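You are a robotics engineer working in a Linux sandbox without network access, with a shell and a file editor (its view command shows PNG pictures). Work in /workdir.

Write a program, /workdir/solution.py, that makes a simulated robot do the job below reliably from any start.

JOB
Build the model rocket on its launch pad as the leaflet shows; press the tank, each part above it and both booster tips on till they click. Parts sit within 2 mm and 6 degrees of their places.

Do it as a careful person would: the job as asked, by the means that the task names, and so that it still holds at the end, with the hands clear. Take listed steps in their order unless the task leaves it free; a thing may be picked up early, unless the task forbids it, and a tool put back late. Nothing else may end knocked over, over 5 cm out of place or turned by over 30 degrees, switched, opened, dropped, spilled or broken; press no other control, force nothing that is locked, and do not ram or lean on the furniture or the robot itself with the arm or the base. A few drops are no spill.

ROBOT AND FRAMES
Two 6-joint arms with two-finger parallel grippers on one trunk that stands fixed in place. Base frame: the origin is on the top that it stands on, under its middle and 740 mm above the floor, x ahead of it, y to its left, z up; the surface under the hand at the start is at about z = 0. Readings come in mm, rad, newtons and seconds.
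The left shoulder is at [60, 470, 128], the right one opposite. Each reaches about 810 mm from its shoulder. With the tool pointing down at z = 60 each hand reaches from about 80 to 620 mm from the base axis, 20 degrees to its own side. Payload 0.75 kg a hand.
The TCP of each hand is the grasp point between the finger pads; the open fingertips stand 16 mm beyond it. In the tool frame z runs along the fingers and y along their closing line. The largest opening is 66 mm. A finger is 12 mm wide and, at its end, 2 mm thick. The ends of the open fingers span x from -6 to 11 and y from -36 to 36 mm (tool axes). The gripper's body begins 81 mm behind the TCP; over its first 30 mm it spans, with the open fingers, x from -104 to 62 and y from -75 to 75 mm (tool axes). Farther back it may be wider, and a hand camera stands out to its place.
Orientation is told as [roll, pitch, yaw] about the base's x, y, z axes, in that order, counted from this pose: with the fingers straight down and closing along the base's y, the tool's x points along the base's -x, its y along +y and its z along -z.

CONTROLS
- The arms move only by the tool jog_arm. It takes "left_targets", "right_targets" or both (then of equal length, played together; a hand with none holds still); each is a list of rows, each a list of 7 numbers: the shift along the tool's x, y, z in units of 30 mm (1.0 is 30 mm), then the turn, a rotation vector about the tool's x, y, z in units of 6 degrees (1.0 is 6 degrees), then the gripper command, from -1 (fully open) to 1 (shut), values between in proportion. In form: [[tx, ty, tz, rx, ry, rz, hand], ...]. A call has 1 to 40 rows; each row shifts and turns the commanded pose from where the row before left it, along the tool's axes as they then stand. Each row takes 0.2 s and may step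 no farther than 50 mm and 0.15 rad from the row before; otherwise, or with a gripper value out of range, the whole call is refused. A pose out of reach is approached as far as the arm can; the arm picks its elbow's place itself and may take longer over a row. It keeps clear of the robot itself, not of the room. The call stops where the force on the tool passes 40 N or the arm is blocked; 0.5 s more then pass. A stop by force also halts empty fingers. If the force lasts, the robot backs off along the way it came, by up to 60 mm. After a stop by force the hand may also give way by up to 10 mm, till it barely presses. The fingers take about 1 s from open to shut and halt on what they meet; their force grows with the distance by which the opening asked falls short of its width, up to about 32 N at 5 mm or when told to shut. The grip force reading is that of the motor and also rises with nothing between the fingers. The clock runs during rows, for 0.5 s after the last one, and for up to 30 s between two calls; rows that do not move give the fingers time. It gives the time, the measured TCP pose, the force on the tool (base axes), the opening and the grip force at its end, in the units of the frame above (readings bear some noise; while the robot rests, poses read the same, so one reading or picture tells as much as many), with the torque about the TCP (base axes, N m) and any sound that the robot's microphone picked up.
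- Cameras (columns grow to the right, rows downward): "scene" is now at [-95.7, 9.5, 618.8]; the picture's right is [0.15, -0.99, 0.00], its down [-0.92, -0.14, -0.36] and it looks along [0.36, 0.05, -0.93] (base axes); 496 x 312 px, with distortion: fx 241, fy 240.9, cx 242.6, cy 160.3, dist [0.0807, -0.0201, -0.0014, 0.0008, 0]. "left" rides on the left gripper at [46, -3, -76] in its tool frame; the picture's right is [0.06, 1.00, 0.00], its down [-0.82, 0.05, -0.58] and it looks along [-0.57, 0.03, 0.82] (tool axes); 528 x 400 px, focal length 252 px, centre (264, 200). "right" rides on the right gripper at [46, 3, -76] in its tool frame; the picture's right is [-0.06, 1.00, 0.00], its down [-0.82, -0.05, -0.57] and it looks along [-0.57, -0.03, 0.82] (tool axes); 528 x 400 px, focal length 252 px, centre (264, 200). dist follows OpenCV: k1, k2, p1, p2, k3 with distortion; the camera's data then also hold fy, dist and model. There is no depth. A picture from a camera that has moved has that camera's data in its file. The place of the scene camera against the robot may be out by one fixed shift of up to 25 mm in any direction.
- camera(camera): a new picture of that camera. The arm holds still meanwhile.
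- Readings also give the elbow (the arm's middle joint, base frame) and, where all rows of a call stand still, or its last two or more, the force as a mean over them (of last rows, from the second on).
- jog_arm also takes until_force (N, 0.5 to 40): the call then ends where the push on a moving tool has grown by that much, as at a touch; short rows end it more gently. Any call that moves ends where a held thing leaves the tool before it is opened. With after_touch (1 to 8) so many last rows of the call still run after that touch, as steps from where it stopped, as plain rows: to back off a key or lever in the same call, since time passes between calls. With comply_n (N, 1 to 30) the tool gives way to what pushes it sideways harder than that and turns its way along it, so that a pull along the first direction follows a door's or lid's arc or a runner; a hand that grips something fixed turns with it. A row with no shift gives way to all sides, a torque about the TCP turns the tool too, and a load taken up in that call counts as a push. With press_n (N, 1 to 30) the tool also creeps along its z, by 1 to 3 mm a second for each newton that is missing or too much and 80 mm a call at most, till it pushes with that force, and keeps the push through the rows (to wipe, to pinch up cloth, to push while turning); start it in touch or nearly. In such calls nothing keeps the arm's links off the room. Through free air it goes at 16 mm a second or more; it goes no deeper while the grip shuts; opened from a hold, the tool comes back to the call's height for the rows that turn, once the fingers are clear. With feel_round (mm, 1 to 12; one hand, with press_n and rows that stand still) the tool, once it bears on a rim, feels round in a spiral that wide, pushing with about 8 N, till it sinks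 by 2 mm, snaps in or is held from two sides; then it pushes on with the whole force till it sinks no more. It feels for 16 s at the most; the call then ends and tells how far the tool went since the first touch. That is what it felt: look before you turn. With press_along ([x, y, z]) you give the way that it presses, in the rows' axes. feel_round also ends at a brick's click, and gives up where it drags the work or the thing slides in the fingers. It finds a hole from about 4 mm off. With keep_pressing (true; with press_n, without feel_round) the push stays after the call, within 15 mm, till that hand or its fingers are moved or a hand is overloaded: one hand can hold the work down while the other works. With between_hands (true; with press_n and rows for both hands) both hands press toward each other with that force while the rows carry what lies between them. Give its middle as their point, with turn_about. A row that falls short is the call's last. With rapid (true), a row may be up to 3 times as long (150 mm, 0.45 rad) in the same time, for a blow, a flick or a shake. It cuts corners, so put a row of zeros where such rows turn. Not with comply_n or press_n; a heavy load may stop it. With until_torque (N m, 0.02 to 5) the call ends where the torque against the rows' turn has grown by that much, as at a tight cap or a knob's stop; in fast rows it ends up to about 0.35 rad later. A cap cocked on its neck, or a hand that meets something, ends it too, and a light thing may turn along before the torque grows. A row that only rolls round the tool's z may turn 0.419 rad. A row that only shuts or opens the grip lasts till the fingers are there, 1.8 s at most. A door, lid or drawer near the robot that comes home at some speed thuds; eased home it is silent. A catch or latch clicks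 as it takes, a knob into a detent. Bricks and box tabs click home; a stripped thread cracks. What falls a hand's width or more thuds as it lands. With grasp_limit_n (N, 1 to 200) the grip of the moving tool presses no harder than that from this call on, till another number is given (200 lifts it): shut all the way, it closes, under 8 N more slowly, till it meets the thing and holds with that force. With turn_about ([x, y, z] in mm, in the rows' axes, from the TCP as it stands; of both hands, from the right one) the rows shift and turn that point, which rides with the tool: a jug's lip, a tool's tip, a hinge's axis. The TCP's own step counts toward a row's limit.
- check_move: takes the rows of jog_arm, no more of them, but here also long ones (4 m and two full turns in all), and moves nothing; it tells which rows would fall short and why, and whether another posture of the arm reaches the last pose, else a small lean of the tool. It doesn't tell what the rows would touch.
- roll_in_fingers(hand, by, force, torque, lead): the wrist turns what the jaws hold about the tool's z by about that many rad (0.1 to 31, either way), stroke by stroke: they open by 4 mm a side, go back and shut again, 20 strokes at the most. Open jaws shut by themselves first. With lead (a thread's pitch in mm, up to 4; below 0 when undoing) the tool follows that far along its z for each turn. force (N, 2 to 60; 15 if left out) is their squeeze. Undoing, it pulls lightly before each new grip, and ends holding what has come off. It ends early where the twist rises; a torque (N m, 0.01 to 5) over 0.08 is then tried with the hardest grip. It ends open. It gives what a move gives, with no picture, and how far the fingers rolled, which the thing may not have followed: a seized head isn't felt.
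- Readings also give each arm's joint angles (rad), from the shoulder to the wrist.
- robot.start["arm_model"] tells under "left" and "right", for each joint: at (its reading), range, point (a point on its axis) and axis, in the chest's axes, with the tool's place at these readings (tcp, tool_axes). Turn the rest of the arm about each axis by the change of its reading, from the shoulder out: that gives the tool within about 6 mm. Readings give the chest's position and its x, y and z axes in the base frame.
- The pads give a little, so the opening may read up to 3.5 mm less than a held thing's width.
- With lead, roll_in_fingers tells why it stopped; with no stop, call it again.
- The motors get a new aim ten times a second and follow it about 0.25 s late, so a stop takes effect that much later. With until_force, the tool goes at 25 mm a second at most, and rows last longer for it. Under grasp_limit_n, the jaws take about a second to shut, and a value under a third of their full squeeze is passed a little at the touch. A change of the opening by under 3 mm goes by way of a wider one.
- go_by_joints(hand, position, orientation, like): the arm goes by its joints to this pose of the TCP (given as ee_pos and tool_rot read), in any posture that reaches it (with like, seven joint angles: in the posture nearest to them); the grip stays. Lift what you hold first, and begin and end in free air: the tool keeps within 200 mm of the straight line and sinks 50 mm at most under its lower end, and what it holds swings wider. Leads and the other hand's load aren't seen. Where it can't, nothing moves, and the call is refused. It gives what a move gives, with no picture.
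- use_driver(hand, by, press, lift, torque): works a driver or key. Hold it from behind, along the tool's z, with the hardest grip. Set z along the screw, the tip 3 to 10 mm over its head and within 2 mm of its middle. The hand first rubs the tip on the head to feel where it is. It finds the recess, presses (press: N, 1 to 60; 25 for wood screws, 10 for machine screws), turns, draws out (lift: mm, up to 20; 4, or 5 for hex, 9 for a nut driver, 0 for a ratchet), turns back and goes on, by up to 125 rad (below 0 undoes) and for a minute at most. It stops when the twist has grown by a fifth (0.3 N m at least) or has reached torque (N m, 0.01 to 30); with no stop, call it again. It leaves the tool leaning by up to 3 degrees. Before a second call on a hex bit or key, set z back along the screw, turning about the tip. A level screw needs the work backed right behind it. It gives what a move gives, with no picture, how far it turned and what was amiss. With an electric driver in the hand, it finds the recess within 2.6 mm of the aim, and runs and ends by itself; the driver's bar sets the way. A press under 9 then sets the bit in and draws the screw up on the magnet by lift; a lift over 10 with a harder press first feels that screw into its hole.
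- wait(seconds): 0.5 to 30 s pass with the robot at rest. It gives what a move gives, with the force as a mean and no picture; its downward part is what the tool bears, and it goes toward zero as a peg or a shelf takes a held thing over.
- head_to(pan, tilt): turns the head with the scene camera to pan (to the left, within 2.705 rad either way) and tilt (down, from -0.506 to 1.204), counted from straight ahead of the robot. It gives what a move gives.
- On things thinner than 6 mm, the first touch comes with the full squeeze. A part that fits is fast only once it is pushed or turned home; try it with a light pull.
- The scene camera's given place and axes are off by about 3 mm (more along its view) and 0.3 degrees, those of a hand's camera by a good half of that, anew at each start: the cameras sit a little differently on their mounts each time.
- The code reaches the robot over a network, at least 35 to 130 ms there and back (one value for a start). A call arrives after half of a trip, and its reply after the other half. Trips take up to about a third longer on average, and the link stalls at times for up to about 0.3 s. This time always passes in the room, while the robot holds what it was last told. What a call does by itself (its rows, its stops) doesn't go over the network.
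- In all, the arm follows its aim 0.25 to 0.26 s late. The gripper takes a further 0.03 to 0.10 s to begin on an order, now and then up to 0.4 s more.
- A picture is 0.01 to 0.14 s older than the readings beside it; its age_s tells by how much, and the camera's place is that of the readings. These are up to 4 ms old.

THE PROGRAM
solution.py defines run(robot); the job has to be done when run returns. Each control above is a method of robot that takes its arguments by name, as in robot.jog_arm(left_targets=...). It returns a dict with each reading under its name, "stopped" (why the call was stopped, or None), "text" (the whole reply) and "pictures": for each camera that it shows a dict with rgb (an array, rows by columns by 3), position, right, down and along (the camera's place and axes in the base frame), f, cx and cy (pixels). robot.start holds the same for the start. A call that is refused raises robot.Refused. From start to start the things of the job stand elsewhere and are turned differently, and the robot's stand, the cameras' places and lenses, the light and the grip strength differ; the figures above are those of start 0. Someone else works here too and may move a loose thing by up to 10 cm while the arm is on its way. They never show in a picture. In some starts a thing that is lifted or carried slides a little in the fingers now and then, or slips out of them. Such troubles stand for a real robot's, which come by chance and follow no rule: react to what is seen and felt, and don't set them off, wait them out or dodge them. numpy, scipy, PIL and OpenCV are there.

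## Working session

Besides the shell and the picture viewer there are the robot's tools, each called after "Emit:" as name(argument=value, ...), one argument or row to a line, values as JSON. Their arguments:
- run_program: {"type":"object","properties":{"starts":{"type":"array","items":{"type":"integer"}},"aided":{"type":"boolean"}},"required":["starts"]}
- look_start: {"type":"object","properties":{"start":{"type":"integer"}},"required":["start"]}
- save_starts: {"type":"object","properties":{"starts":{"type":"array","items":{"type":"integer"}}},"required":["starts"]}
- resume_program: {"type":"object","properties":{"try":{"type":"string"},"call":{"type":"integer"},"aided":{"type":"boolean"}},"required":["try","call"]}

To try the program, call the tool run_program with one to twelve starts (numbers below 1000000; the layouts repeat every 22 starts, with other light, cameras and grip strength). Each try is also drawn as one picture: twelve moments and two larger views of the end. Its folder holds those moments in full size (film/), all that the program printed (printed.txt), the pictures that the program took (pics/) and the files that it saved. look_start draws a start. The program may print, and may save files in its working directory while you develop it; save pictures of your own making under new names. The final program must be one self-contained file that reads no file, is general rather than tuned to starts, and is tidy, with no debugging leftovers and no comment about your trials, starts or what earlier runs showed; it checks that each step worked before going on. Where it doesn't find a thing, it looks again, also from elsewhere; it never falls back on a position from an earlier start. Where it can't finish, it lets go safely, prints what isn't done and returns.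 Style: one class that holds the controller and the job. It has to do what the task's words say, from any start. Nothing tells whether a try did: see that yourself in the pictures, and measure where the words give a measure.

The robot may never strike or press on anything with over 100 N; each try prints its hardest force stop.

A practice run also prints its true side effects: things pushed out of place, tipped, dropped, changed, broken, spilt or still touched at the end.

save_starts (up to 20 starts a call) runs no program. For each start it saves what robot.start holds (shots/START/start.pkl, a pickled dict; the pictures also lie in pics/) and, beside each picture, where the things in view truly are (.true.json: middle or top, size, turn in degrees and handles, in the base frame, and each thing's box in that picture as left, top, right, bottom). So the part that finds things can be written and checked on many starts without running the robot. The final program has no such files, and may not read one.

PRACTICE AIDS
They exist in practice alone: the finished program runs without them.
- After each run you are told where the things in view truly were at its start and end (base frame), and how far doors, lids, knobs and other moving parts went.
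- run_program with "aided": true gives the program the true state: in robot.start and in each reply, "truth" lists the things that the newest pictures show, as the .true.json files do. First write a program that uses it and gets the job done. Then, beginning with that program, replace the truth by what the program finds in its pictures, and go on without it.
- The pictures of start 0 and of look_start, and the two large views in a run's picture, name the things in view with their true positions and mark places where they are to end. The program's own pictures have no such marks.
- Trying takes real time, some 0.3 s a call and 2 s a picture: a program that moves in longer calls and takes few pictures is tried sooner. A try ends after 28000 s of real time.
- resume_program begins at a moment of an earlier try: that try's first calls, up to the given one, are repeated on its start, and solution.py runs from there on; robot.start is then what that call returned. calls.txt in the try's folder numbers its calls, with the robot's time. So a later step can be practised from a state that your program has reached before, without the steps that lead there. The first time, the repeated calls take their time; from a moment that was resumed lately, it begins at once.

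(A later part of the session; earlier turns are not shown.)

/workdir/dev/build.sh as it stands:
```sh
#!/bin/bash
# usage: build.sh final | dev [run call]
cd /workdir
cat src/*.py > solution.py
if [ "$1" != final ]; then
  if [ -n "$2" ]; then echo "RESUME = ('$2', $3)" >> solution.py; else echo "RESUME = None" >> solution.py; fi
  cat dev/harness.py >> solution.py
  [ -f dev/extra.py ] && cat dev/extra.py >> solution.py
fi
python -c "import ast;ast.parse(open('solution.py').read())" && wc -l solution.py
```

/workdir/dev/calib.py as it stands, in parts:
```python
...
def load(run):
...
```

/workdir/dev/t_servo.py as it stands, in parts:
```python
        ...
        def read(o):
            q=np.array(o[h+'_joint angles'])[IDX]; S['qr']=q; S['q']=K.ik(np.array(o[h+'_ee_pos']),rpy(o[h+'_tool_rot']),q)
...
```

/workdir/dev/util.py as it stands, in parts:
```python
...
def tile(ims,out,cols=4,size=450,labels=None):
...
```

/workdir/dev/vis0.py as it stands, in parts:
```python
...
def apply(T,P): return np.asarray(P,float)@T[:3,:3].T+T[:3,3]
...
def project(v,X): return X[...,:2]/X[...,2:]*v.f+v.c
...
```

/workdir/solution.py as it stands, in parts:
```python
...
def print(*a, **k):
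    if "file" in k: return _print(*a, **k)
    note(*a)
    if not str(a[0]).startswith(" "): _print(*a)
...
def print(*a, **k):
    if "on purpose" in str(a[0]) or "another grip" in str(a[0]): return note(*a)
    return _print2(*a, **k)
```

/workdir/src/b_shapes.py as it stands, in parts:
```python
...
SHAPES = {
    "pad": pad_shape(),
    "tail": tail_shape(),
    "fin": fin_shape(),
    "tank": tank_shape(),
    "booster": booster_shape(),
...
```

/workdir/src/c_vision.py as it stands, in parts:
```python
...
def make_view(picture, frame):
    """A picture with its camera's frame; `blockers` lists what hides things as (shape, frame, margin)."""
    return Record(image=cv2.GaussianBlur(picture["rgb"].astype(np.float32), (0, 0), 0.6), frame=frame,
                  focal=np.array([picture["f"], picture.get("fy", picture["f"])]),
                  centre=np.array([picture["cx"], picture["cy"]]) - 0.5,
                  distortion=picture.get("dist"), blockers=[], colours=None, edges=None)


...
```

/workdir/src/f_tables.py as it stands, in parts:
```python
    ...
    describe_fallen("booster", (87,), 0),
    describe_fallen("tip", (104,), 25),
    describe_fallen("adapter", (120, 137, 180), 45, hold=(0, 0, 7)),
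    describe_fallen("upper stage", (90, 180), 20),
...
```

```bash
cd /workdir; cp -r src old/src_042; sed -i 's/describe_fallen("adapter", (120, 137, 180)/describe_fallen("adapter", (120, 137, 155, 180)/; s/describe_fallen("tip", (104,), 25)/describe_fallen("tip", (104, 180), 25)/' src/f_tables.py; bash dev/build.sh dev; cd dev; (timeout 100 python t_replay.py 042_start176 869 875 880 884 899 914 974 978 | cut -c1-60; timeout 100 python t_replay.py 042_start185 472 476 487 490 497 501 504 | cut -c1-420) ; python - <<'E'
from util import *
ims=[];lab=[]
for r,ns in (('042_start176',(869,875,884,974)),('042_start185',(472,476,490,684))):
    import __main__
    log=pickle.load(open(f'/workdir/runs/{r}/log.pkl','rb'))
    for n in ns:
        e=[e for e in log if e[0]=='call' and e[1]==n][0]; rec=[e[3] for e in log if e[0]=='fit' and e[1]==n][0]
        p=dict(e[4]['pictures'][rec['hand']]); p['rgb']=cv2.imdecode(p['rgb'],1); v=make_view(p,rec['cam'])
        u=project(v,apply(rec['frame'],SHAPES[rec['kind']].corners)); b=(*np.maximum(u.min(0)-15,0).astype(int),*(u.max(0)+15).astype(int))
        ims.append(cv2.resize((255*(p['rgb'][b[1]:b[3],b[0]:b[2],::-1]/255.)**.7).astype(np.uint8)[::-1,::-1],None,fx=6,fy=6,interpolation=cv2.INTER_CUBIC)); lab.append(n)
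tile(ims,'/tmp/a.png',cols=4,size=330,labels=lab)
E
```

```text
1984 solution.py
869 True [ 189. -120.   18.] up [-0.01  0.42 -0.91] 1s 0:0.2
875 True [ 184. -119.   16.] up [-0.02  0.01 -1.  ] 2s 0:0.3
880 True [ 190. -122.   18.] up [ 0.01  0.42 -0.91] 1s 0:0.2
884 False [ 184. -120.   16.] up [0. 0. 1.] 1s 0:0.29@[ 188.
899 False [ 184. -121.   16.] up [0. 0. 1.] 1s 0:0.33@[ 189.
914 True [ 183. -121.   16.] up [ 0.02 -0.01 -1.  ] 2s 0:0.3
974 True [ 184. -120.   16.] up [-0.   -0.01 -1.  ] 2s 0:0.3
978 True [ 183. -120.   15.] up [ 0.   -0.01 -1.  ] 1s 0:0.3
472 True [ 150. -160.   11.] up [ 0.02 -0.01 -1.  ] 1s 0:0.66@[ 151. -155.] 0:0.66@[ 151. -155.] 0:0.66@[ 151. -155.] 0:0.66@[ 151. -156.] 0:0.66@[ 151. -155.] 104f:0.47@[ 148. -158.] 104f:0.46@[ 154. -153.] 104f:0.59@[ 150. -162.] 104f:0.46@[ 154. -152.] 104f:0.52@[ 149. -162.] 104f:0.48@[ 153. -146.] 104f:0.49@[ 151. -151.] 104f:0.52@[ 154. -153.] 180:0.87@[ 150. -160.]
476 True [ 150. -161.   11.] up [ 0.01 -0.   -1.  ] 1s 0:0.46@[ 152. -157.] 0:0.48@[ 154. -160.] 0:0.48@[ 152. -157.] 104f:0.37@[ 153. -155.] 104f:0.38@[ 160. -155.] 104f:0.41@[ 152. -161.] 104f:0.37@[ 155. -160.] 104f:0.42@[ 150. -161.] 104f:0.44@[ 157. -157.] 104f:0.37@[ 156. -159.] 104f:0.45@[ 152. -161.] 180:0.80@[ 150. -161.]
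487 True [ 152. -160.    8.] up [-0.    0.01 -1.  ] 1s 0:0.68@[ 152. -158.] 0:0.68@[ 152. -158.] 0:0.66@[ 152. -158.] 104f:0.47@[ 151. -160.] 104f:0.45@[ 154. -159.] 104f:0.46@[ 151. -159.] 104f:0.38@[ 151. -160.] 104f:0.42@[ 155. -157.] 104f:0.44@[ 154. -157.] 104f:0.43@[ 154. -155.] 104f:0.41@[ 113. -109.] 180:0.77@[ 152. -159.] 180:0.76@[ 152. -159.] 180:0.77@[ 152. -159.] 180:0.76@[ 152. -159.] 180:0.78@[ 152. -1
490 False [ 152. -158.   15.] up [0. 0. 1.] 1s 0:0.52@[ 152. -158.] 0:0.52@[ 152. -158.] 0:0.10@[  72. -180.] 0:0.52@[ 152. -158.] 0:0.11@[ 101. -205.] 104f:0.24@[  78. -187.] 104f:0.20@[  79. -186.] 104f:0.11@[  79. -187.] 104f:0.14@[  78. -186.] 104f:0.13@[  81. -185.] 104f:0.13@[  70. -181.] 104f:0.22@[  78. -187.] 104f:0.11@[  70. -182.] 180:0.33@[109. -93.] 180:0.34@[108. -90.] 180:0.33@[ 158. -140.] 180:0.29@[1
497 True [ 150. -159.   15.] up [0. 0. 1.] 0s 0:0.83@[ 150. -159.]
501 True [ 149. -160.    5.] up [-0.  0. -1.] 1s 0:0.70@[ 150. -159.] 0:0.70@[ 150. -159.] 0:0.70@[ 150. -159.] 104f:0.44@[ 150. -161.] 104f:0.44@[ 149. -158.] 104f:0.45@[ 149. -157.] 104f:0.36@[ 154. -162.] 104f:0.46@[ 151. -157.] 104f:0.50@[ 149. -162.] 104f:0.36@[ 150. -156.] 104f:0.49@[ 153. -158.] 180:0.78@[ 149. -160.] 180:0.78@[ 149. -160.] 180:0.78@[ 149. -160.] 180:0.79@[ 149. -160.] 180:0.77@[ 149. -160.] 1
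504 True [ 149. -160.    4.] up [ 0.  0. -1.] 1s 0:0.53@[ 150. -159.] 0:0.53@[ 150. -159.] 0:0.53@[ 150. -159.] 104f:0.45@[ 151. -158.] 104f:0.43@[ 152. -160.] 104f:0.44@[ 150. -157.] 104f:0.47@[ 151. -158.] 104f:0.41@[ 151. -160.] 104f:0.35@[ 152. -157.] 104f:0.34@[ 154. -159.] 104f:0.37@[ 153. -160.] 180:0.76@[ 149. -160.] 180:0.75@[ 149. -160.] 180:0.76@[ 149. -160.] 180:0.75@[ 149. -160.] 180:0.76@[ 149. -160.] 1
```

View /tmp/a.png

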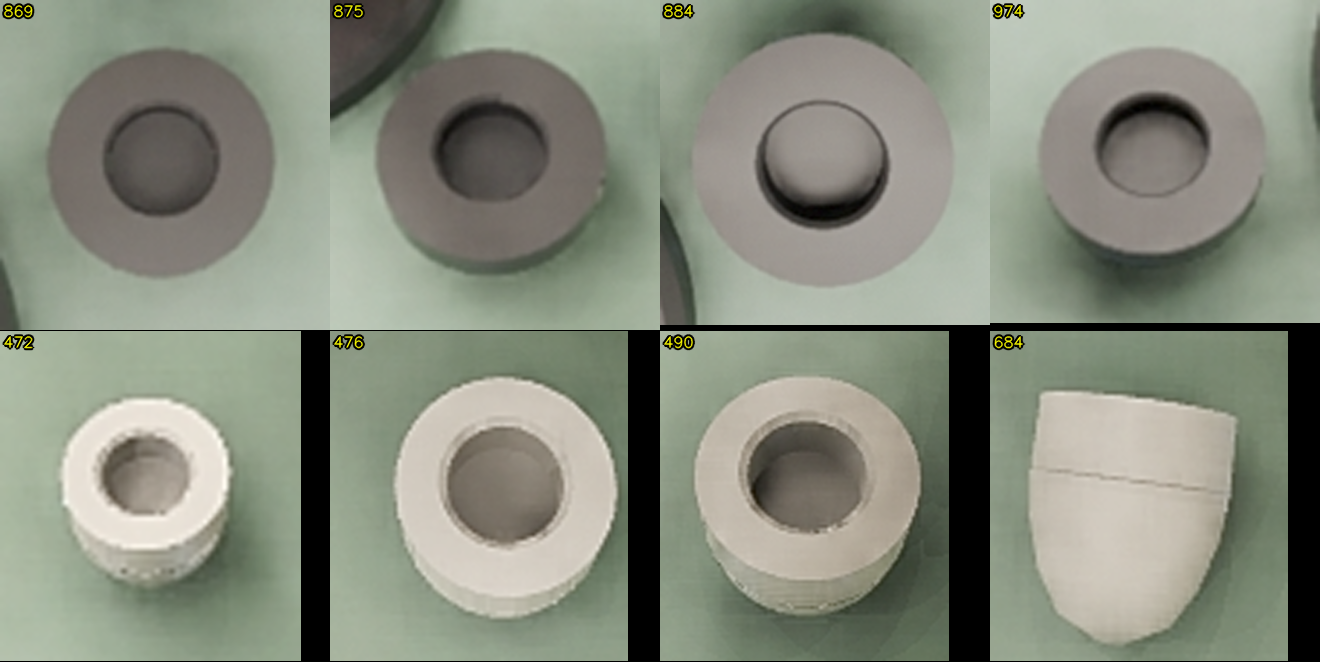

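```bash
cd /workdir; cp old/src_042/f_tables.py src/f_tables.py; diff -r old/src_042 src && echo same; ls dev/extra.py 2>&1; bash dev/build.sh final; grep -c "^class " solution.py; awk 'length>120' solution.py | wc -l; grep -nE "open\(|pickle|truth|RESUME|note\(" solution.py; grep -n "print(" solution.py; tail -5 solution.py; cp solution.py old/solution_final_c.py; for n in 30001 41002 52003 63004 74005 85006 96007 107008 118009 129010 140011 151012; do echo -n "$((n%22)) "; done; python -c "
print([(22*k+l) for k,l in zip(range(1400,20000,1511),(0,2,4,5,6,13,18,19,20,21,3,17))])"
```

```text
same
ls: cannot access 'dev/extra.py': No such file or directory
1865 solution.py
1
0
1780:            print(f"No click was heard from the {thing.kind}, but it was pressed hard and sits on its seat.")
1835:                print(f"Setback: {setback}.")
1848:                print(f"Setback: {setback}.")
1860:        print(f"Not done: {', '.join(missing)}." if missing else "The rocket is built.")


def run(robot):
    cv2.setNumThreads(1)
    RocketBuilder(robot).build()
15 16 17 18 19 20 21 0 1 2 3 4 [30800, 64044, 97288, 130531, 163774, 197023, 230270, 263513, 296756, 329999, 363223, 396479]
```

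Emit:
run_program(
  starts=[30800,64044,97288,130531,163774,197023,230270,263513,296756,329999,363223,396479],
)

```text
start 30800: the program ran to its end; ended at 672 s after 582 calls; force stops 0; side effects: none; picture: runs/043_start30800/film.png
truly, at the start (base frame, mm): launch pad middle [139.0, -16.0, 18.0], turned -91.0 degrees; tail section middle [155.0, -255.0, 36.0], turned -50.0 degrees; fin middle [77.0, 248.0, 32.0], turned -1.0 degrees; fin middle [76.0, 202.0, 32.0], turned -1.0 degrees; fin middle [76.0, 156.0, 32.0], turned -1.0 degrees; fin middle [75.0, 110.0, 32.0], turned -1.0 degrees; booster middle [252.0, 135.0, 48.0], turned 26.0 degrees; booster middle [-43.0, 296.0, 48.0], turned -6.0 degrees; fuel tank middle [27.0, -206.0, 34.0], turned -91.0 degrees; booster tip middle [317.0, 248.0, 15.0], turned -132.0 degrees; booster tip middle [318.0, 155.0, 15.0], turned -142.0 degrees; stage adapter middle [305.0, -47.0, 16.0], turned -56.0 degrees; upper stage middle [243.0, -130.0, 25.0], turned 90.0 degrees; nose cone middle [167.0, -378.0, 24.0], turned 14.0 degrees; leaflet middle [489.0, 84.0, 133.0], turned -91.0 degrees; booster stand middle [244.0, 245.0, 18.0], turned -90.0 degrees
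truly, at the end (base frame, mm): launch pad middle [139.0, -16.0, 18.0], turned -91.0 degrees; tail section middle [138.0, -16.0, 52.0], turned -91.0 degrees; fin middle [109.0, 14.0, 49.0], turned 134.0 degrees; fin middle [108.0, -45.0, 49.0], turned -136.0 degrees; booster middle [137.0, -57.0, 78.0], turned -6.0 degrees; booster middle [139.0, 24.0, 78.0], turned 25.0 degrees; fuel tank middle [138.0, -16.0, 110.0], turned -91.0 degrees; booster tip middle [137.0, -57.0, 133.0], turned -176.0 degrees; booster tip middle [139.0, 24.0, 133.0], turned 171.0 degrees; stage adapter middle [138.0, -16.0, 150.0], turned 15.0 degrees; upper stage middle [139.0, -16.0, 181.0], turned 106.0 degrees; nose cone middle [139.0, -16.0, 220.0], turned 150.0 degrees; booster stand middle [244.0, 245.0, 18.0], turned -90.0 degrees; fin rack middle [75.0, 186.0, 8.0], turned -91.0 degrees; leaflet middle [489.0, 84.0, 133.0], turned -91.0 degrees
The rocket is built.

start 64044: the program ran to its end; ended at 655 s after 557 calls; force stops 0; side effects: none; picture: runs/043_start64044/film.png
truly, at the start (base frame, mm): launch pad middle [174.0, -51.0, 18.0], turned -96.0 degrees; tail section middle [313.0, -161.0, 36.0], turned -151.0 degrees; fin middle [103.0, 220.0, 32.0], turned 1.0 degrees; fin middle [104.0, 174.0, 32.0], turned 1.0 degrees; fin middle [105.0, 128.0, 32.0], turned 1.0 degrees; fin middle [106.0, 82.0, 32.0], turned 1.0 degrees; booster middle [3.0, 189.0, 48.0], turned 84.0 degrees; booster middle [288.0, 99.0, 48.0], turned 73.0 degrees; fuel tank middle [161.0, -220.0, 34.0], turned -65.0 degrees; booster tip middle [176.0, 199.0, 15.0], turned 76.0 degrees; booster tip middle [158.0, 362.0, 15.0], turned -159.0 degrees; stage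 adapter middle [307.0, -244.0, 16.0], turned -173.0 degrees; upper stage middle [313.0, -57.0, 25.0], turned 0.0 degrees; nose cone middle [271.0, -381.0, 24.0], turned 174.0 degrees; booster stand middle [244.0, 245.0, 18.0], turned -90.0 degrees; leaflet middle [469.0, 26.0, 133.0], turned -92.0 degrees
truly, at the end (base frame, mm): launch pad middle [174.0, -52.0, 18.0], turned -97.0 degrees; tail section middle [174.0, -53.0, 52.0], turned -97.0 degrees; fin middle [147.0, -20.0, 49.0], turned 128.0 degrees; fin middle [141.0, -79.0, 49.0], turned -141.0 degrees; booster middle [179.0, -13.0, 78.0], turned 124.0 degrees; booster middle [169.0, -93.0, 78.0], turned 91.0 degrees; fuel tank middle [174.0, -53.0, 110.0], turned -97.0 degrees; booster tip middle [179.0, -13.0, 133.0], turned 42.0 degrees; booster tip middle [169.0, -93.0, 133.0], turned -2.0 degrees; stage adapter middle [174.0, -53.0, 150.0], turned -176.0 degrees; upper stage middle [174.0, -53.0, 181.0], turned 25.0 degrees; nose cone middle [173.0, -53.0, 220.0], turned -133.0 degrees; booster stand middle [244.0, 245.0, 18.0], turned -90.0 degrees; fin rack middle [103.0, 151.0, 8.0], turned -89.0 degrees
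The rocket is built.

start 97288: the program ran to its end; ended at 701 s after 586 calls; force stops 0; side effects: none; picture: runs/043_start97288/film.png
truly, at the start (base frame, mm): launch pad middle [149.0, 23.0, 18.0], turned -94.0 degrees; tail section middle [-41.0, -156.0, 36.0], turned -94.0 degrees; fin middle [41.0, 311.0, 32.0], turned 6.0 degrees; fin middle [46.0, 265.0, 32.0], turned 6.0 degrees; fin middle [51.0, 220.0, 32.0], turned 6.0 degrees; fin middle [56.0, 174.0, 32.0], turned 6.0 degrees; booster middle [244.0, 161.0, 48.0], turned 45.0 degrees; booster middle [300.0, 17.0, 48.0], turned 102.0 degrees; fuel tank middle [-11.0, -332.0, 34.0], turned 147.0 degrees; booster tip middle [302.0, -38.0, 15.0], turned 139.0 degrees; booster tip middle [304.0, 257.0, 15.0], turned -170.0 degrees; stage adapter middle [141.0, -120.0, 16.0], turned -106.0 degrees; upper stage middle [392.0, -252.0, 25.0], turned -53.0 degrees; nose cone middle [106.0, -202.0, 24.0], turned -129.0 degrees; leaflet middle [447.0, 65.0, 133.0], turned -91.0 degrees; booster stand middle [194.0, 295.0, 18.0], turned -90.0 degrees
truly, at the end (base frame, mm): launch pad middle [149.0, 23.0, 18.0], turned -94.0 degrees; tail section middle [149.0, 23.0, 52.0], turned 86.0 degrees; fin middle [121.0, 54.0, 49.0], turned 132.0 degrees; fin middle [117.0, -5.0, 49.0], turned -138.0 degrees; booster middle [152.0, 63.0, 78.0], turned 17.0 degrees; booster middle [146.0, -18.0, 78.0], turned 69.0 degrees; fuel tank middle [149.0, 23.0, 110.0], turned -94.0 degrees; booster tip middle [146.0, -18.0, 133.0], turned 106.0 degrees; booster tip middle [152.0, 63.0, 133.0], turned 159.0 degrees; stage adapter middle [149.0, 23.0, 150.0], turned -81.0 degrees; upper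 stage middle [149.0, 23.0, 181.0], turned -8.0 degrees; nose cone middle [149.0, 23.0, 220.0], turned -115.0 degrees; booster stand middle [194.0, 295.0, 18.0], turned -90.0 degrees; fin rack middle [48.0, 251.0, 8.0], turned -84.0 degrees
The rocket is built.

start 130531: the program ran to its end; ended at 668 s after 578 calls; force stops 0; side effects: none; picture: runs/043_start130531/film.png
truly, at the start (base frame, mm): launch pad middle [226.0, -30.0, 18.0], turned 27.0 degrees; tail section middle [30.0, -172.0, 36.0], turned -34.0 degrees; fin middle [138.0, 258.0, 32.0], turned -6.0 degrees; fin middle [133.0, 212.0, 32.0], turned -6.0 degrees; fin middle [128.0, 166.0, 32.0], turned -6.0 degrees; fin middle [123.0, 121.0, 32.0], turned -6.0 degrees; booster middle [316.0, 122.0, 48.0], turned -123.0 degrees; booster middle [44.0, 79.0, 48.0], turned 114.0 degrees; fuel tank middle [183.0, -354.0, 34.0], turned 81.0 degrees; booster tip middle [299.0, 346.0, 15.0], turned -35.0 degrees; booster tip middle [160.0, 371.0, 15.0], turned 153.0 degrees; stage adapter middle [341.0, -341.0, 16.0], turned 45.0 degrees; upper stage middle [298.0, -205.0, 25.0], turned 121.0 degrees; nose cone middle [51.0, -263.0, 24.0], turned 176.0 degrees; leaflet middle [483.0, 42.0, 133.0], turned -94.0 degrees; booster stand middle [244.0, 245.0, 18.0], turned -90.0 degrees
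truly, at the end (base frame, mm): launch pad middle [226.0, -30.0, 18.0], turned 27.0 degrees; tail section middle [226.0, -30.0, 52.0], turned 27.0 degrees; fin middle [266.0, -43.0, 49.0], turned -18.0 degrees; fin middle [239.0, 10.0, 49.0], turned 72.0 degrees; fin middle [186.0, -17.0, 49.0], turned 162.0 degrees; fin middle [213.0, -70.0, 49.0], turned -108.0 degrees; booster middle [261.0, -11.0, 78.0], turned -5.0 degrees; booster middle [189.0, -48.0, 78.0], turned -134.0 degrees; fuel tank middle [226.0, -30.0, 110.0], turned -153.0 degrees; booster tip middle [189.0, -48.0, 133.0], turned 22.0 degrees; booster tip middle [261.0, -12.0, 133.0], turned -122.0 degrees; stage adapter middle [226.0, -30.0, 150.0], turned 125.0 degrees; upper stage middle [226.0, -30.0, 181.0], turned 136.0 degrees; nose cone middle [226.0, -30.0, 220.0], turned 172.0 degrees; booster stand middle [244.0, 245.0, 18.0], turned -90.0 degrees; fin rack middle [130.0, 197.0, 8.0], turned -96.0 degrees
The rocket is built.

start 163774: the program ran to its end; ended at 857 s after 778 calls; force stops 0; side effects: none; picture: runs/043_start163774/film.png
truly, at the start (base frame, mm): launch pad middle [148.0, -90.0, 18.0], turned -98.0 degrees; tail section middle [-81.0, -295.0, 36.0], turned -87.0 degrees; fin middle [65.0, 230.0, 32.0], turned -2.0 degrees; fin middle [63.0, 184.0, 32.0], turned -2.0 degrees; fin middle [62.0, 138.0, 32.0], turned -2.0 degrees; fin middle [60.0, 92.0, 32.0], turned -2.0 degrees; booster middle [280.0, 72.0, 48.0], turned -117.0 degrees; booster middle [377.0, 188.0, 48.0], turned 85.0 degrees; fuel tank middle [-46.0, -162.0, 34.0], turned -63.0 degrees; booster tip middle [299.0, -178.0, 15.0], turned 164.0 degrees; booster tip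 middle [147.0, 64.0, 15.0], turned -91.0 degrees; stage adapter middle [139.0, -241.0, 16.0], turned -165.0 degrees; upper stage middle [324.0, -423.0, 25.0], turned 177.0 degrees; nose cone middle [245.0, -395.0, 24.0], turned -10.0 degrees; leaflet middle [439.0, -125.0, 133.0], turned -92.0 degrees; booster stand middle [194.0, 195.0, 18.0], turned -90.0 degrees
truly, at the end (base frame, mm): launch pad middle [149.0, -93.0, 18.0], turned -100.0 degrees; tail section middle [149.0, -93.0, 52.0], turned -99.0 degrees; fin middle [115.0, -117.0, 49.0], turned -144.0 degrees; fin middle [183.0, -69.0, 49.0], turned 36.0 degrees; fin middle [125.0, -59.0, 49.0], turned 126.0 degrees; fin middle [174.0, -127.0, 49.0], turned -54.0 degrees; booster middle [156.0, -54.0, 78.0], turned -148.0 degrees; booster middle [142.0, -133.0, 78.0], turned 101.0 degrees; fuel tank middle [149.0, -93.0, 110.0], turned -100.0 degrees; booster tip middle [142.0, -133.0, 133.0], turned 176.0 degrees; booster tip middle [156.0, -54.0, 133.0], turned -86.0 degrees; stage adapter middle [149.0, -93.0, 150.0], turned -131.0 degrees; upper stage middle [149.0, -93.0, 181.0], turned -119.0 degrees; nose cone middle [149.0, -93.0, 220.0], turned 54.0 degrees; booster stand middle [194.0, 195.0, 18.0], turned -90.0 degrees; leaflet middle [439.0, -125.0, 133.0], turned -92.0 degrees
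Setback: the fin needs another grip to reach its seat.
Setback: the booster does not go on.
The rocket is built.

start 197023: the program ran to its end; ended at 697 s after 593 calls; force stops 0; side effects: none; picture: runs/043_start197023/film.png
truly, at the start (base frame, mm): launch pad middle [234.0, 47.0, 18.0], turned -36.0 degrees; tail section middle [-2.0, -147.0, 36.0], turned 16.0 degrees; fin middle [69.0, 279.0, 32.0], turned -32.0 degrees; fin middle [45.0, 240.0, 32.0], turned -32.0 degrees; fin middle [21.0, 201.0, 32.0], turned -32.0 degrees; fin middle [-3.0, 162.0, 32.0], turned -32.0 degrees; booster middle [168.0, 245.0, 48.0], turned -162.0 degrees; booster middle [264.0, 230.0, 48.0], turned -149.0 degrees; fuel tank middle [178.0, -229.0, 34.0], turned 125.0 degrees; booster tip middle [236.0, -135.0, 15.0], turned 6.0 degrees; booster tip middle [315.0, 219.0, 15.0], turned 175.0 degrees; stage adapter middle [292.0, -270.0, 16.0], turned -44.0 degrees; upper stage middle [124.0, -131.0, 25.0], turned 12.0 degrees; nose cone middle [83.0, -206.0, 24.0], turned 133.0 degrees; leaflet middle [485.0, 25.0, 133.0], turned -90.0 degrees; booster stand middle [244.0, 345.0, 18.0], turned -90.0 degrees
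truly, at the end (base frame, mm): launch pad middle [233.0, 47.0, 18.0], turned -36.0 degrees; tail section middle [233.0, 47.0, 52.0], turned -36.0 degrees; fin middle [226.0, 89.0, 49.0], turned 99.0 degrees; fin middle [275.0, 54.0, 49.0], turned 9.0 degrees; fin middle [192.0, 40.0, 49.0], turned -171.0 degrees; fin middle [240.0, 5.0, 49.0], turned -81.0 degrees; booster middle [201.0, 71.0, 78.0], turned 40.0 degrees; booster middle [266.0, 23.0, 78.0], turned -149.0 degrees; fuel tank middle [233.0, 47.0, 110.0], turned 144.0 degrees; booster tip middle [266.0, 24.0, 133.0], turned -107.0 degrees; booster tip middle [201.0, 71.0, 133.0], turned -173.0 degrees; stage adapter middle [233.0, 47.0, 150.0], turned -120.0 degrees; upper stage middle [233.0, 47.0, 181.0], turned 8.0 degrees; nose cone middle [233.0, 47.0, 220.0], turned 98.0 degrees; booster stand middle [244.0, 345.0, 18.0], turned -90.0 degrees; fin rack middle [35.0, 228.0, 8.0], turned -122.0 degrees
The rocket is built.

start 230270: the program ran to its end; ended at 670 s after 548 calls; force stops 0; side effects: none; picture: runs/043_start230270/film.png
truly, at the start (base frame, mm): launch pad middle [146.0, 1.0, 18.0], turned -89.0 degrees; tail section middle [213.0, -214.0, 36.0], turned -138.0 degrees; fin middle [85.0, 268.0, 32.0], turned 13.0 degrees; fin middle [95.0, 224.0, 32.0], turned 13.0 degrees; fin middle [106.0, 179.0, 32.0], turned 13.0 degrees; fin middle [116.0, 134.0, 32.0], turned 13.0 degrees; booster middle [317.0, 172.0, 48.0], turned 89.0 degrees; booster middle [185.0, 215.0, 48.0], turned 90.0 degrees; fuel tank middle [301.0, 64.0, 34.0], turned 61.0 degrees; booster tip middle [293.0, -153.0, 15.0], turned -118.0 degrees; booster tip middle [348.0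, 237.0, 15.0], turned -83.0 degrees; stage adapter middle [47.0, -242.0, 16.0], turned 166.0 degrees; upper stage middle [166.0, -352.0, 25.0], turned 68.0 degrees; nose cone middle [302.0, -264.0, 24.0], turned -113.0 degrees; leaflet middle [500.0, 61.0, 133.0], turned -90.0 degrees; booster stand middle [244.0, 245.0, 18.0], turned -90.0 degrees
truly, at the end (base frame, mm): launch pad middle [146.0, 1.0, 18.0], turned -89.0 degrees; tail section middle [146.0, 1.0, 52.0], turned -89.0 degrees; fin middle [175.0, 31.0, 49.0], turned 46.0 degrees; fin middle [116.0, 30.0, 49.0], turned 136.0 degrees; fin middle [117.0, -29.0, 49.0], turned -134.0 degrees; booster middle [145.0, 41.0, 78.0], turned 60.0 degrees; booster middle [147.0, -39.0, 78.0], turned 58.0 degrees; fuel tank middle [146.0, 1.0, 110.0], turned 91.0 degrees; booster tip middle [147.0, -39.0, 134.0], turned -72.0 degrees; booster tip middle [145.0, 41.0, 133.0], turned -110.0 degrees; stage adapter middle [146.0, 1.0, 150.0], turned 121.0 degrees; upper stage middle [146.0, 1.0, 181.0], turned -167.0 degrees; nose cone middle [146.0, 1.0, 220.0], turned -52.0 degrees; booster stand middle [244.0, 245.0, 18.0], turned -90.0 degrees; fin rack middle [98.0, 209.0, 8.0], turned -77.0 degrees
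The rocket is built.

start 263513: the program ran to its end; ended at 658 s after 559 calls; force stops 0; side effects: none; picture: runs/043_start263513/film.png
truly, at the start (base frame, mm): launch pad middle [173.0, -17.0, 18.0], turned -81.0 degrees; tail section middle [306.0, -287.0, 36.0], turned -164.0 degrees; fin middle [56.0, 249.0, 32.0], turned -2.0 degrees; fin middle [54.0, 203.0, 32.0], turned -2.0 degrees; fin middle [52.0, 157.0, 32.0], turned -2.0 degrees; fin middle [50.0, 111.0, 32.0], turned -2.0 degrees; booster middle [120.0, 315.0, 48.0], turned 115.0 degrees; booster middle [345.0, 313.0, 48.0], turned -130.0 degrees; fuel tank middle [21.0, -298.0, 34.0], turned -148.0 degrees; booster tip middle [212.0, -235.0, 15.0], turned 143.0 degrees; booster tip middle [305.0, 132.0, 15.0], turned 81.0 degrees; stage adapter middle [314.0, -19.0, 16.0], turned 56.0 degrees; upper stage middle [270.0, -136.0, 25.0], turned -91.0 degrees; nose cone middle [257.0, -416.0, 24.0], turned -134.0 degrees; leaflet middle [485.0, 10.0, 133.0], turned -94.0 degrees; booster stand middle [244.0, 245.0, 18.0], turned -90.0 degrees
truly, at the end (base frame, mm): launch pad middle [173.0, -17.0, 18.0], turned -81.0 degrees; tail section middle [173.0, -17.0, 52.0], turned -82.0 degrees; fin middle [140.0, 9.0, 49.0], turned 143.0 degrees; fin middle [207.0, -42.0, 49.0], turned -37.0 degrees; fin middle [148.0, -50.0, 49.0], turned -127.0 degrees; fin middle [198.0, 17.0, 49.0], turned 53.0 degrees; booster middle [178.0, -57.0, 78.0], turned 95.0 degrees; booster middle [168.0, 24.0, 78.0], turned 154.0 degrees; fuel tank middle [173.0, -17.0, 110.0], turned -82.0 degrees; booster tip middle [178.0, -57.0, 133.0], turned 178.0 degrees; booster tip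 middle [168.0, 24.0, 133.0], turned 42.0 degrees; stage adapter middle [173.0, -17.0, 150.0], turned 19.0 degrees; upper stage middle [173.0, -17.0, 181.0], turned -81.0 degrees; nose cone middle [173.0, -17.0, 220.0], turned -39.0 degrees; booster stand middle [244.0, 245.0, 18.0], turned -90.0 degrees; fin rack middle [52.0, 188.0, 8.0], turned -93.0 degrees
Setback: the adapter is not where it was.
The rocket is built.

start 296756: the program ran to its end; ended at 659 s after 554 calls; force stops 0; side effects: none; picture: runs/043_start296756/film.png
truly, at the start (base frame, mm): launch pad middle [163.0, -10.0, 18.0], turned -94.0 degrees; tail section middle [116.0, -153.0, 36.0], turned -91.0 degrees; fin middle [163.0, 292.0, 32.0], turned 0.0 degrees; fin middle [163.0, 246.0, 32.0], turned 0.0 degrees; fin middle [164.0, 200.0, 32.0], turned 0.0 degrees; fin middle [164.0, 154.0, 32.0], turned 0.0 degrees; booster middle [323.0, 344.0, 48.0], turned -89.0 degrees; booster middle [23.0, 75.0, 48.0], turned -78.0 degrees; fuel tank middle [203.0, -395.0, 34.0], turned -27.0 degrees; booster tip middle [283.0, -20.0, 15.0], turned 160.0 degrees; booster tip middle [281.0, 48.0, 15.0], turned 1.0 degrees; stage adapter middle [165.0, -286.0, 16.0], turned -42.0 degrees; upper stage middle [314.0, -422.0, 25.0], turned -45.0 degrees; nose cone middle [279.0, -187.0, 24.0], turned 60.0 degrees; leaflet middle [484.0, -83.0, 133.0], turned -85.0 degrees; booster stand middle [244.0, 245.0, 18.0], turned -90.0 degrees
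truly, at the end (base frame, mm): launch pad middle [163.0, -10.0, 18.0], turned -94.0 degrees; tail section middle [163.0, -11.0, 52.0], turned -94.0 degrees; fin middle [136.0, 21.0, 49.0], turned 131.0 degrees; fin middle [132.0, -38.0, 49.0], turned -139.0 degrees; fin middle [191.0, -42.0, 49.0], turned -49.0 degrees; fin middle [195.0, 17.0, 49.0], turned 41.0 degrees; booster middle [166.0, 30.0, 78.0], turned -156.0 degrees; booster middle [161.0, -51.0, 78.0], turned -156.0 degrees; fuel tank middle [163.0, -11.0, 110.0], turned 86.0 degrees; booster tip middle [161.0, -51.0, 133.0], turned -172.0 degrees; booster tip middle [166.0, 30.0, 133.0], turned 28.0 degrees; stage adapter middle [163.0, -11.0, 150.0], turned 16.0 degrees; upper stage middle [163.0, -11.0, 181.0], turned 11.0 degrees; nose cone middle [163.0, -10.0, 220.0], turned 72.0 degrees; booster stand middle [244.0, 245.0, 18.0], turned -90.0 degrees; fin rack middle [161.0, 234.0, 8.0], turned -89.0 degrees
The rocket is built.

start 329999: the program ran to its end; ended at 658 s after 569 calls; force stops 0; side effects: none; picture: runs/043_start329999/film.png
truly, at the start (base frame, mm): launch pad middle [167.0, -35.0, 18.0], turned -87.0 degrees; tail section middle [135.0, -234.0, 36.0], turned 43.0 degrees; fin middle [62.0, 274.0, 32.0], turned -14.0 degrees; fin middle [51.0, 229.0, 32.0], turned -14.0 degrees; fin middle [40.0, 185.0, 32.0], turned -14.0 degrees; fin middle [28.0, 140.0, 32.0], turned -14.0 degrees; booster middle [278.0, 63.0, 48.0], turned 109.0 degrees; booster middle [193.0, 74.0, 48.0], turned -26.0 degrees; fuel tank middle [255.0, -240.0, 34.0], turned 73.0 degrees; booster tip middle [315.0, 153.0, 15.0], turned 50.0 degrees; booster tip middle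 [343.0, 43.0, 15.0], turned -141.0 degrees; stage adapter middle [18.0, -135.0, 16.0], turned -118.0 degrees; upper stage middle [266.0, -347.0, 25.0], turned 104.0 degrees; nose cone middle [30.0, -332.0, 24.0], turned -43.0 degrees; leaflet middle [488.0, -84.0, 133.0], turned -86.0 degrees; booster stand middle [244.0, 245.0, 18.0], turned -90.0 degrees
truly, at the end (base frame, mm): launch pad middle [166.0, -35.0, 18.0], turned -87.0 degrees; tail section middle [166.0, -35.0, 52.0], turned 94.0 degrees; fin middle [138.0, -66.0, 49.0], turned -131.0 degrees; fin middle [134.0, -7.0, 49.0], turned 139.0 degrees; fin middle [194.0, -3.0, 49.0], turned 49.0 degrees; booster middle [169.0, -75.0, 78.0], turned 117.0 degrees; booster middle [163.0, 5.0, 78.0], turned -5.0 degrees; fuel tank middle [166.0, -35.0, 110.0], turned 94.0 degrees; booster tip middle [163.0, 5.0, 133.0], turned -1.0 degrees; booster tip middle [169.0, -75.0, 133.0], turned -117.0 degrees; stage adapter middle [166.0, -35.0, 150.0], turned -139.0 degrees; upper stage middle [166.0, -35.0, 181.0], turned 153.0 degrees; nose cone middle [166.0, -34.0, 220.0], turned -138.0 degrees; booster stand middle [244.0, 245.0, 18.0], turned -90.0 degrees; fin rack middle [47.0, 219.0, 8.0], turned -104.0 degrees
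The rocket is built.

start 363223: the program ran to its end; ended at 662 s after 563 calls; force stops 0; side effects: none; picture: runs/043_start363223/film.png
truly, at the start (base frame, mm): launch pad middle [136.0, 3.0, 18.0], turned -90.0 degrees; tail section middle [31.0, -194.0, 36.0], turned -108.0 degrees; fin middle [161.0, 312.0, 32.0], turned -2.0 degrees; fin middle [159.0, 266.0, 32.0], turned -2.0 degrees; fin middle [158.0, 220.0, 32.0], turned -2.0 degrees; fin middle [156.0, 174.0, 32.0], turned -2.0 degrees; booster middle [59.0, 159.0, 48.0], turned 90.0 degrees; booster middle [255.0, -21.0, 48.0], turned -71.0 degrees; fuel tank middle [197.0, -342.0, 34.0], turned 118.0 degrees; booster tip middle [315.0, 211.0, 15.0], turned 104.0 degrees; booster tip middle [316.0, 44.0, 15.0], turned -7.0 degrees; stage adapter middle [244.0, -189.0, 16.0], turned 143.0 degrees; upper stage middle [297.0, -337.0, 25.0], turned -32.0 degrees; nose cone middle [7.0, -264.0, 24.0], turned 92.0 degrees; leaflet middle [506.0, -12.0, 133.0], turned -91.0 degrees; booster stand middle [244.0, 245.0, 18.0], turned -90.0 degrees
truly, at the end (base frame, mm): launch pad middle [136.0, 3.0, 18.0], turned -90.0 degrees; tail section middle [136.0, 3.0, 52.0], turned -90.0 degrees; fin middle [106.0, -27.0, 49.0], turned -135.0 degrees; fin middle [106.0, 32.0, 49.0], turned 135.0 degrees; booster middle [136.0, 43.0, 78.0], turned 74.0 degrees; booster middle [136.0, -37.0, 78.0], turned -88.0 degrees; fuel tank middle [136.0, 3.0, 110.0], turned 90.0 degrees; booster tip middle [136.0, -37.0, 133.0], turned 59.0 degrees; booster tip middle [136.0, 43.0, 134.0], turned -46.0 degrees; stage adapter middle [136.0, 3.0, 150.0], turned 141.0 degrees; upper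 stage middle [136.0, 3.0, 181.0], turned 9.0 degrees; nose cone middle [136.0, 3.0, 220.0], turned 45.0 degrees; booster stand middle [244.0, 245.0, 18.0], turned -90.0 degrees; fin rack middle [157.0, 251.0, 8.0], turned -91.0 degrees
The rocket is built.

start 396479: the program ran to its end; ended at 659 s after 580 calls; force stops 0; side effects: none; picture: runs/043_start396479/film.png
truly, at the start (base frame, mm): launch pad middle [126.0, -172.0, 18.0], turned 138.0 degrees; tail section middle [218.0, -321.0, 36.0], turned 81.0 degrees; fin middle [101.0, 123.0, 32.0], turned 15.0 degrees; fin middle [113.0, 78.0, 32.0], turned 15.0 degrees; fin middle [125.0, 34.0, 32.0], turned 15.0 degrees; fin middle [136.0, -11.0, 32.0], turned 15.0 degrees; booster middle [328.0, 66.0, 48.0], turned 29.0 degrees; booster middle [236.0, 32.0, 48.0], turned 13.0 degrees; fuel tank middle [224.0, -444.0, 34.0], turned 43.0 degrees; booster tip middle [297.0, -234.0, 15.0], turned 19.0 degrees; booster tip middle [397.0, 159.0, 15.0], turned -80.0 degrees; stage adapter middle [335.0, -369.0, 16.0], turned -43.0 degrees; upper stage middle [94.0, -338.0, 25.0], turned 66.0 degrees; nose cone middle [331.0, -153.0, 24.0], turned 90.0 degrees; leaflet middle [495.0, -152.0, 133.0], turned -87.0 degrees; booster stand middle [244.0, 145.0, 18.0], turned -90.0 degrees
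truly, at the end (base frame, mm): launch pad middle [126.0, -171.0, 18.0], turned 138.0 degrees; fin middle [123.0, -130.0, 49.0], turned 93.0 degrees; fin middle [128.0, -214.0, 49.0], turned -87.0 degrees; fin middle [84.0, -174.0, 49.0], turned -177.0 degrees; fin middle [168.0, -170.0, 49.0], turned 3.0 degrees; booster middle [96.0, -144.0, 78.0], turned -100.0 degrees; fuel tank middle [126.0, -172.0, 110.0], turned 138.0 degrees; booster tip middle [96.0, -145.0, 134.0], turned 9.0 degrees; stage adapter middle [126.0, -172.0, 150.0], turned 23.0 degrees; upper stage middle [126.0, -172.0, 181.0], turned 69.0 degrees; nose cone middle [126.0, -172.0, 220.0], turned 67.0 degrees; booster stand middle [244.0, 145.0, 18.0], turned -90.0 degrees; leaflet middle [495.0, -152.0, 133.0], turned -87.0 degrees
Setback: the nose is not where it was.
The rocket is built.
```

```bash
cd /workdir; cmp solution.py old/solution_final_c.py && echo same; python3 -c "import ast;t=ast.parse(open('solution.py').read());print([type(n).__name__+':'+getattr(n,'name','') for n in t.body if isinstance(n,(ast.ClassDef,ast.FunctionDef))])"; wc -l solution.py; grep -n -i -E "open\(|truth|imwrite|\.save|pickle|start [0-9]|run [0-9]" solution.py | head; ls -d runs/043*; ls runs/043_start396479 runs/043_start396479/film
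```

```text
same
['FunctionDef:rot', 'FunctionDef:rotvec', 'FunctionDef:pose', 'FunctionDef:shift', 'FunctionDef:upright', 'FunctionDef:inverse', 'FunctionDef:apply', 'FunctionDef:nudge', 'FunctionDef:twist_between', 'FunctionDef:yaw_between', 'FunctionDef:carried_to', 'FunctionDef:variances', 'FunctionDef:length', 'FunctionDef:new_shape', 'FunctionDef:planes', 'FunctionDef:rectangle', 'FunctionDef:circle', 'FunctionDef:add_edges', 'FunctionDef:add_circles', 'FunctionDef:add_lathe', 'FunctionDef:add_block', 'FunctionDef:add_peg', 'FunctionDef:add_key', 'FunctionDef:finished', 'FunctionDef:joined', 'FunctionDef:pad_shape', 'FunctionDef:tail_shape', 'FunctionDef:tank_shape', 'FunctionDef:stage_shape', 'FunctionDef:cone_shape', 'FunctionDef:booster_shape', 'FunctionDef:fin_shape', 'FunctionDef:rack_shape', 'FunctionDef:stand_shape', 'FunctionDef:leaflet_shape', 'FunctionDef:leaflet_foot_shape', 'FunctionDef:finger_corners', 'FunctionDef:fingers_shape', 'FunctionDef:camera_frame', 'FunctionDef:make_view', 'FunctionDef:project', 'FunctionDef:in_picture', 'FunctionDef:hidden_by', 'FunctionDef:unblocked', 'FunctionDef:visible_edges', 'FunctionDef:edge_normals', 'FunctionDef:edge_maps', 'FunctionDef:scatter_search', 'FunctionDef:edges_across', 'FunctionDef:fit_edges', 'FunctionDef:best_fit', 'FunctionDef:ramp', 'FunctionDef:colour_masks', 'FunctionDef:table_pixels', 'FunctionDef:table_edges', 'FunctionDef:fill_outline', 'FunctionDef:covered_by', 'FunctionDef:without', 'FunctionDef:changes', 'FunctionDef:colour_share', 'FunctionDef:is_good', 'FunctionDef:colour_templates', 'FunctionDef:colour_search', 'FunctionDef:read_frame', 'FunctionDef:jog_rows', 'FunctionDef:forward', 'FunctionDef:backward', 'FunctionDef:gravity_levers', 'FunctionDef:true_tool', 'FunctionDef:joints_for', 'FunctionDef:motor_aim',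 'FunctionDef:as_balls', 'FunctionDef:hand_balls', 'FunctionDef:table_distance', 'FunctionDef:placed', 'FunctionDef:beyond', 'FunctionDef:robot_distance', 'FunctionDef:shape_distance', 'FunctionDef:describe', 'FunctionDef:describe_fallen', 'FunctionDef:grasp_frame', 'FunctionDef:is_fallen', 'FunctionDef:resting', 'FunctionDef:landing', 'FunctionDef:all_rests', 'FunctionDef:handling', 'FunctionDef:turned_frames', 'FunctionDef:slack', 'FunctionDef:middle_of', 'FunctionDef:top_of', 'FunctionDef:heading', 'ClassDef:RocketBuilder', 'FunctionDef:run']
1865 solution.py
runs/043_start130531
runs/043_start163774
runs/043_start197023
runs/043_start230270
runs/043_start263513
runs/043_start296756
runs/043_start30800
runs/043_start329999
runs/043_start363223
runs/043_start396479
runs/043_start64044
runs/043_start97288
runs/043_start396479:
calls.txt
film
film.png
pics
printed.txt
solution.py

runs/043_start396479/film:
00_0s.png
01_35s.png
02_70s.png
03_112s.png
04_162s.png
05_210s.png
06_296s.png
07_384s.png
08_459s.png
09_546s.png
10_603s.png
11_659s.png
```

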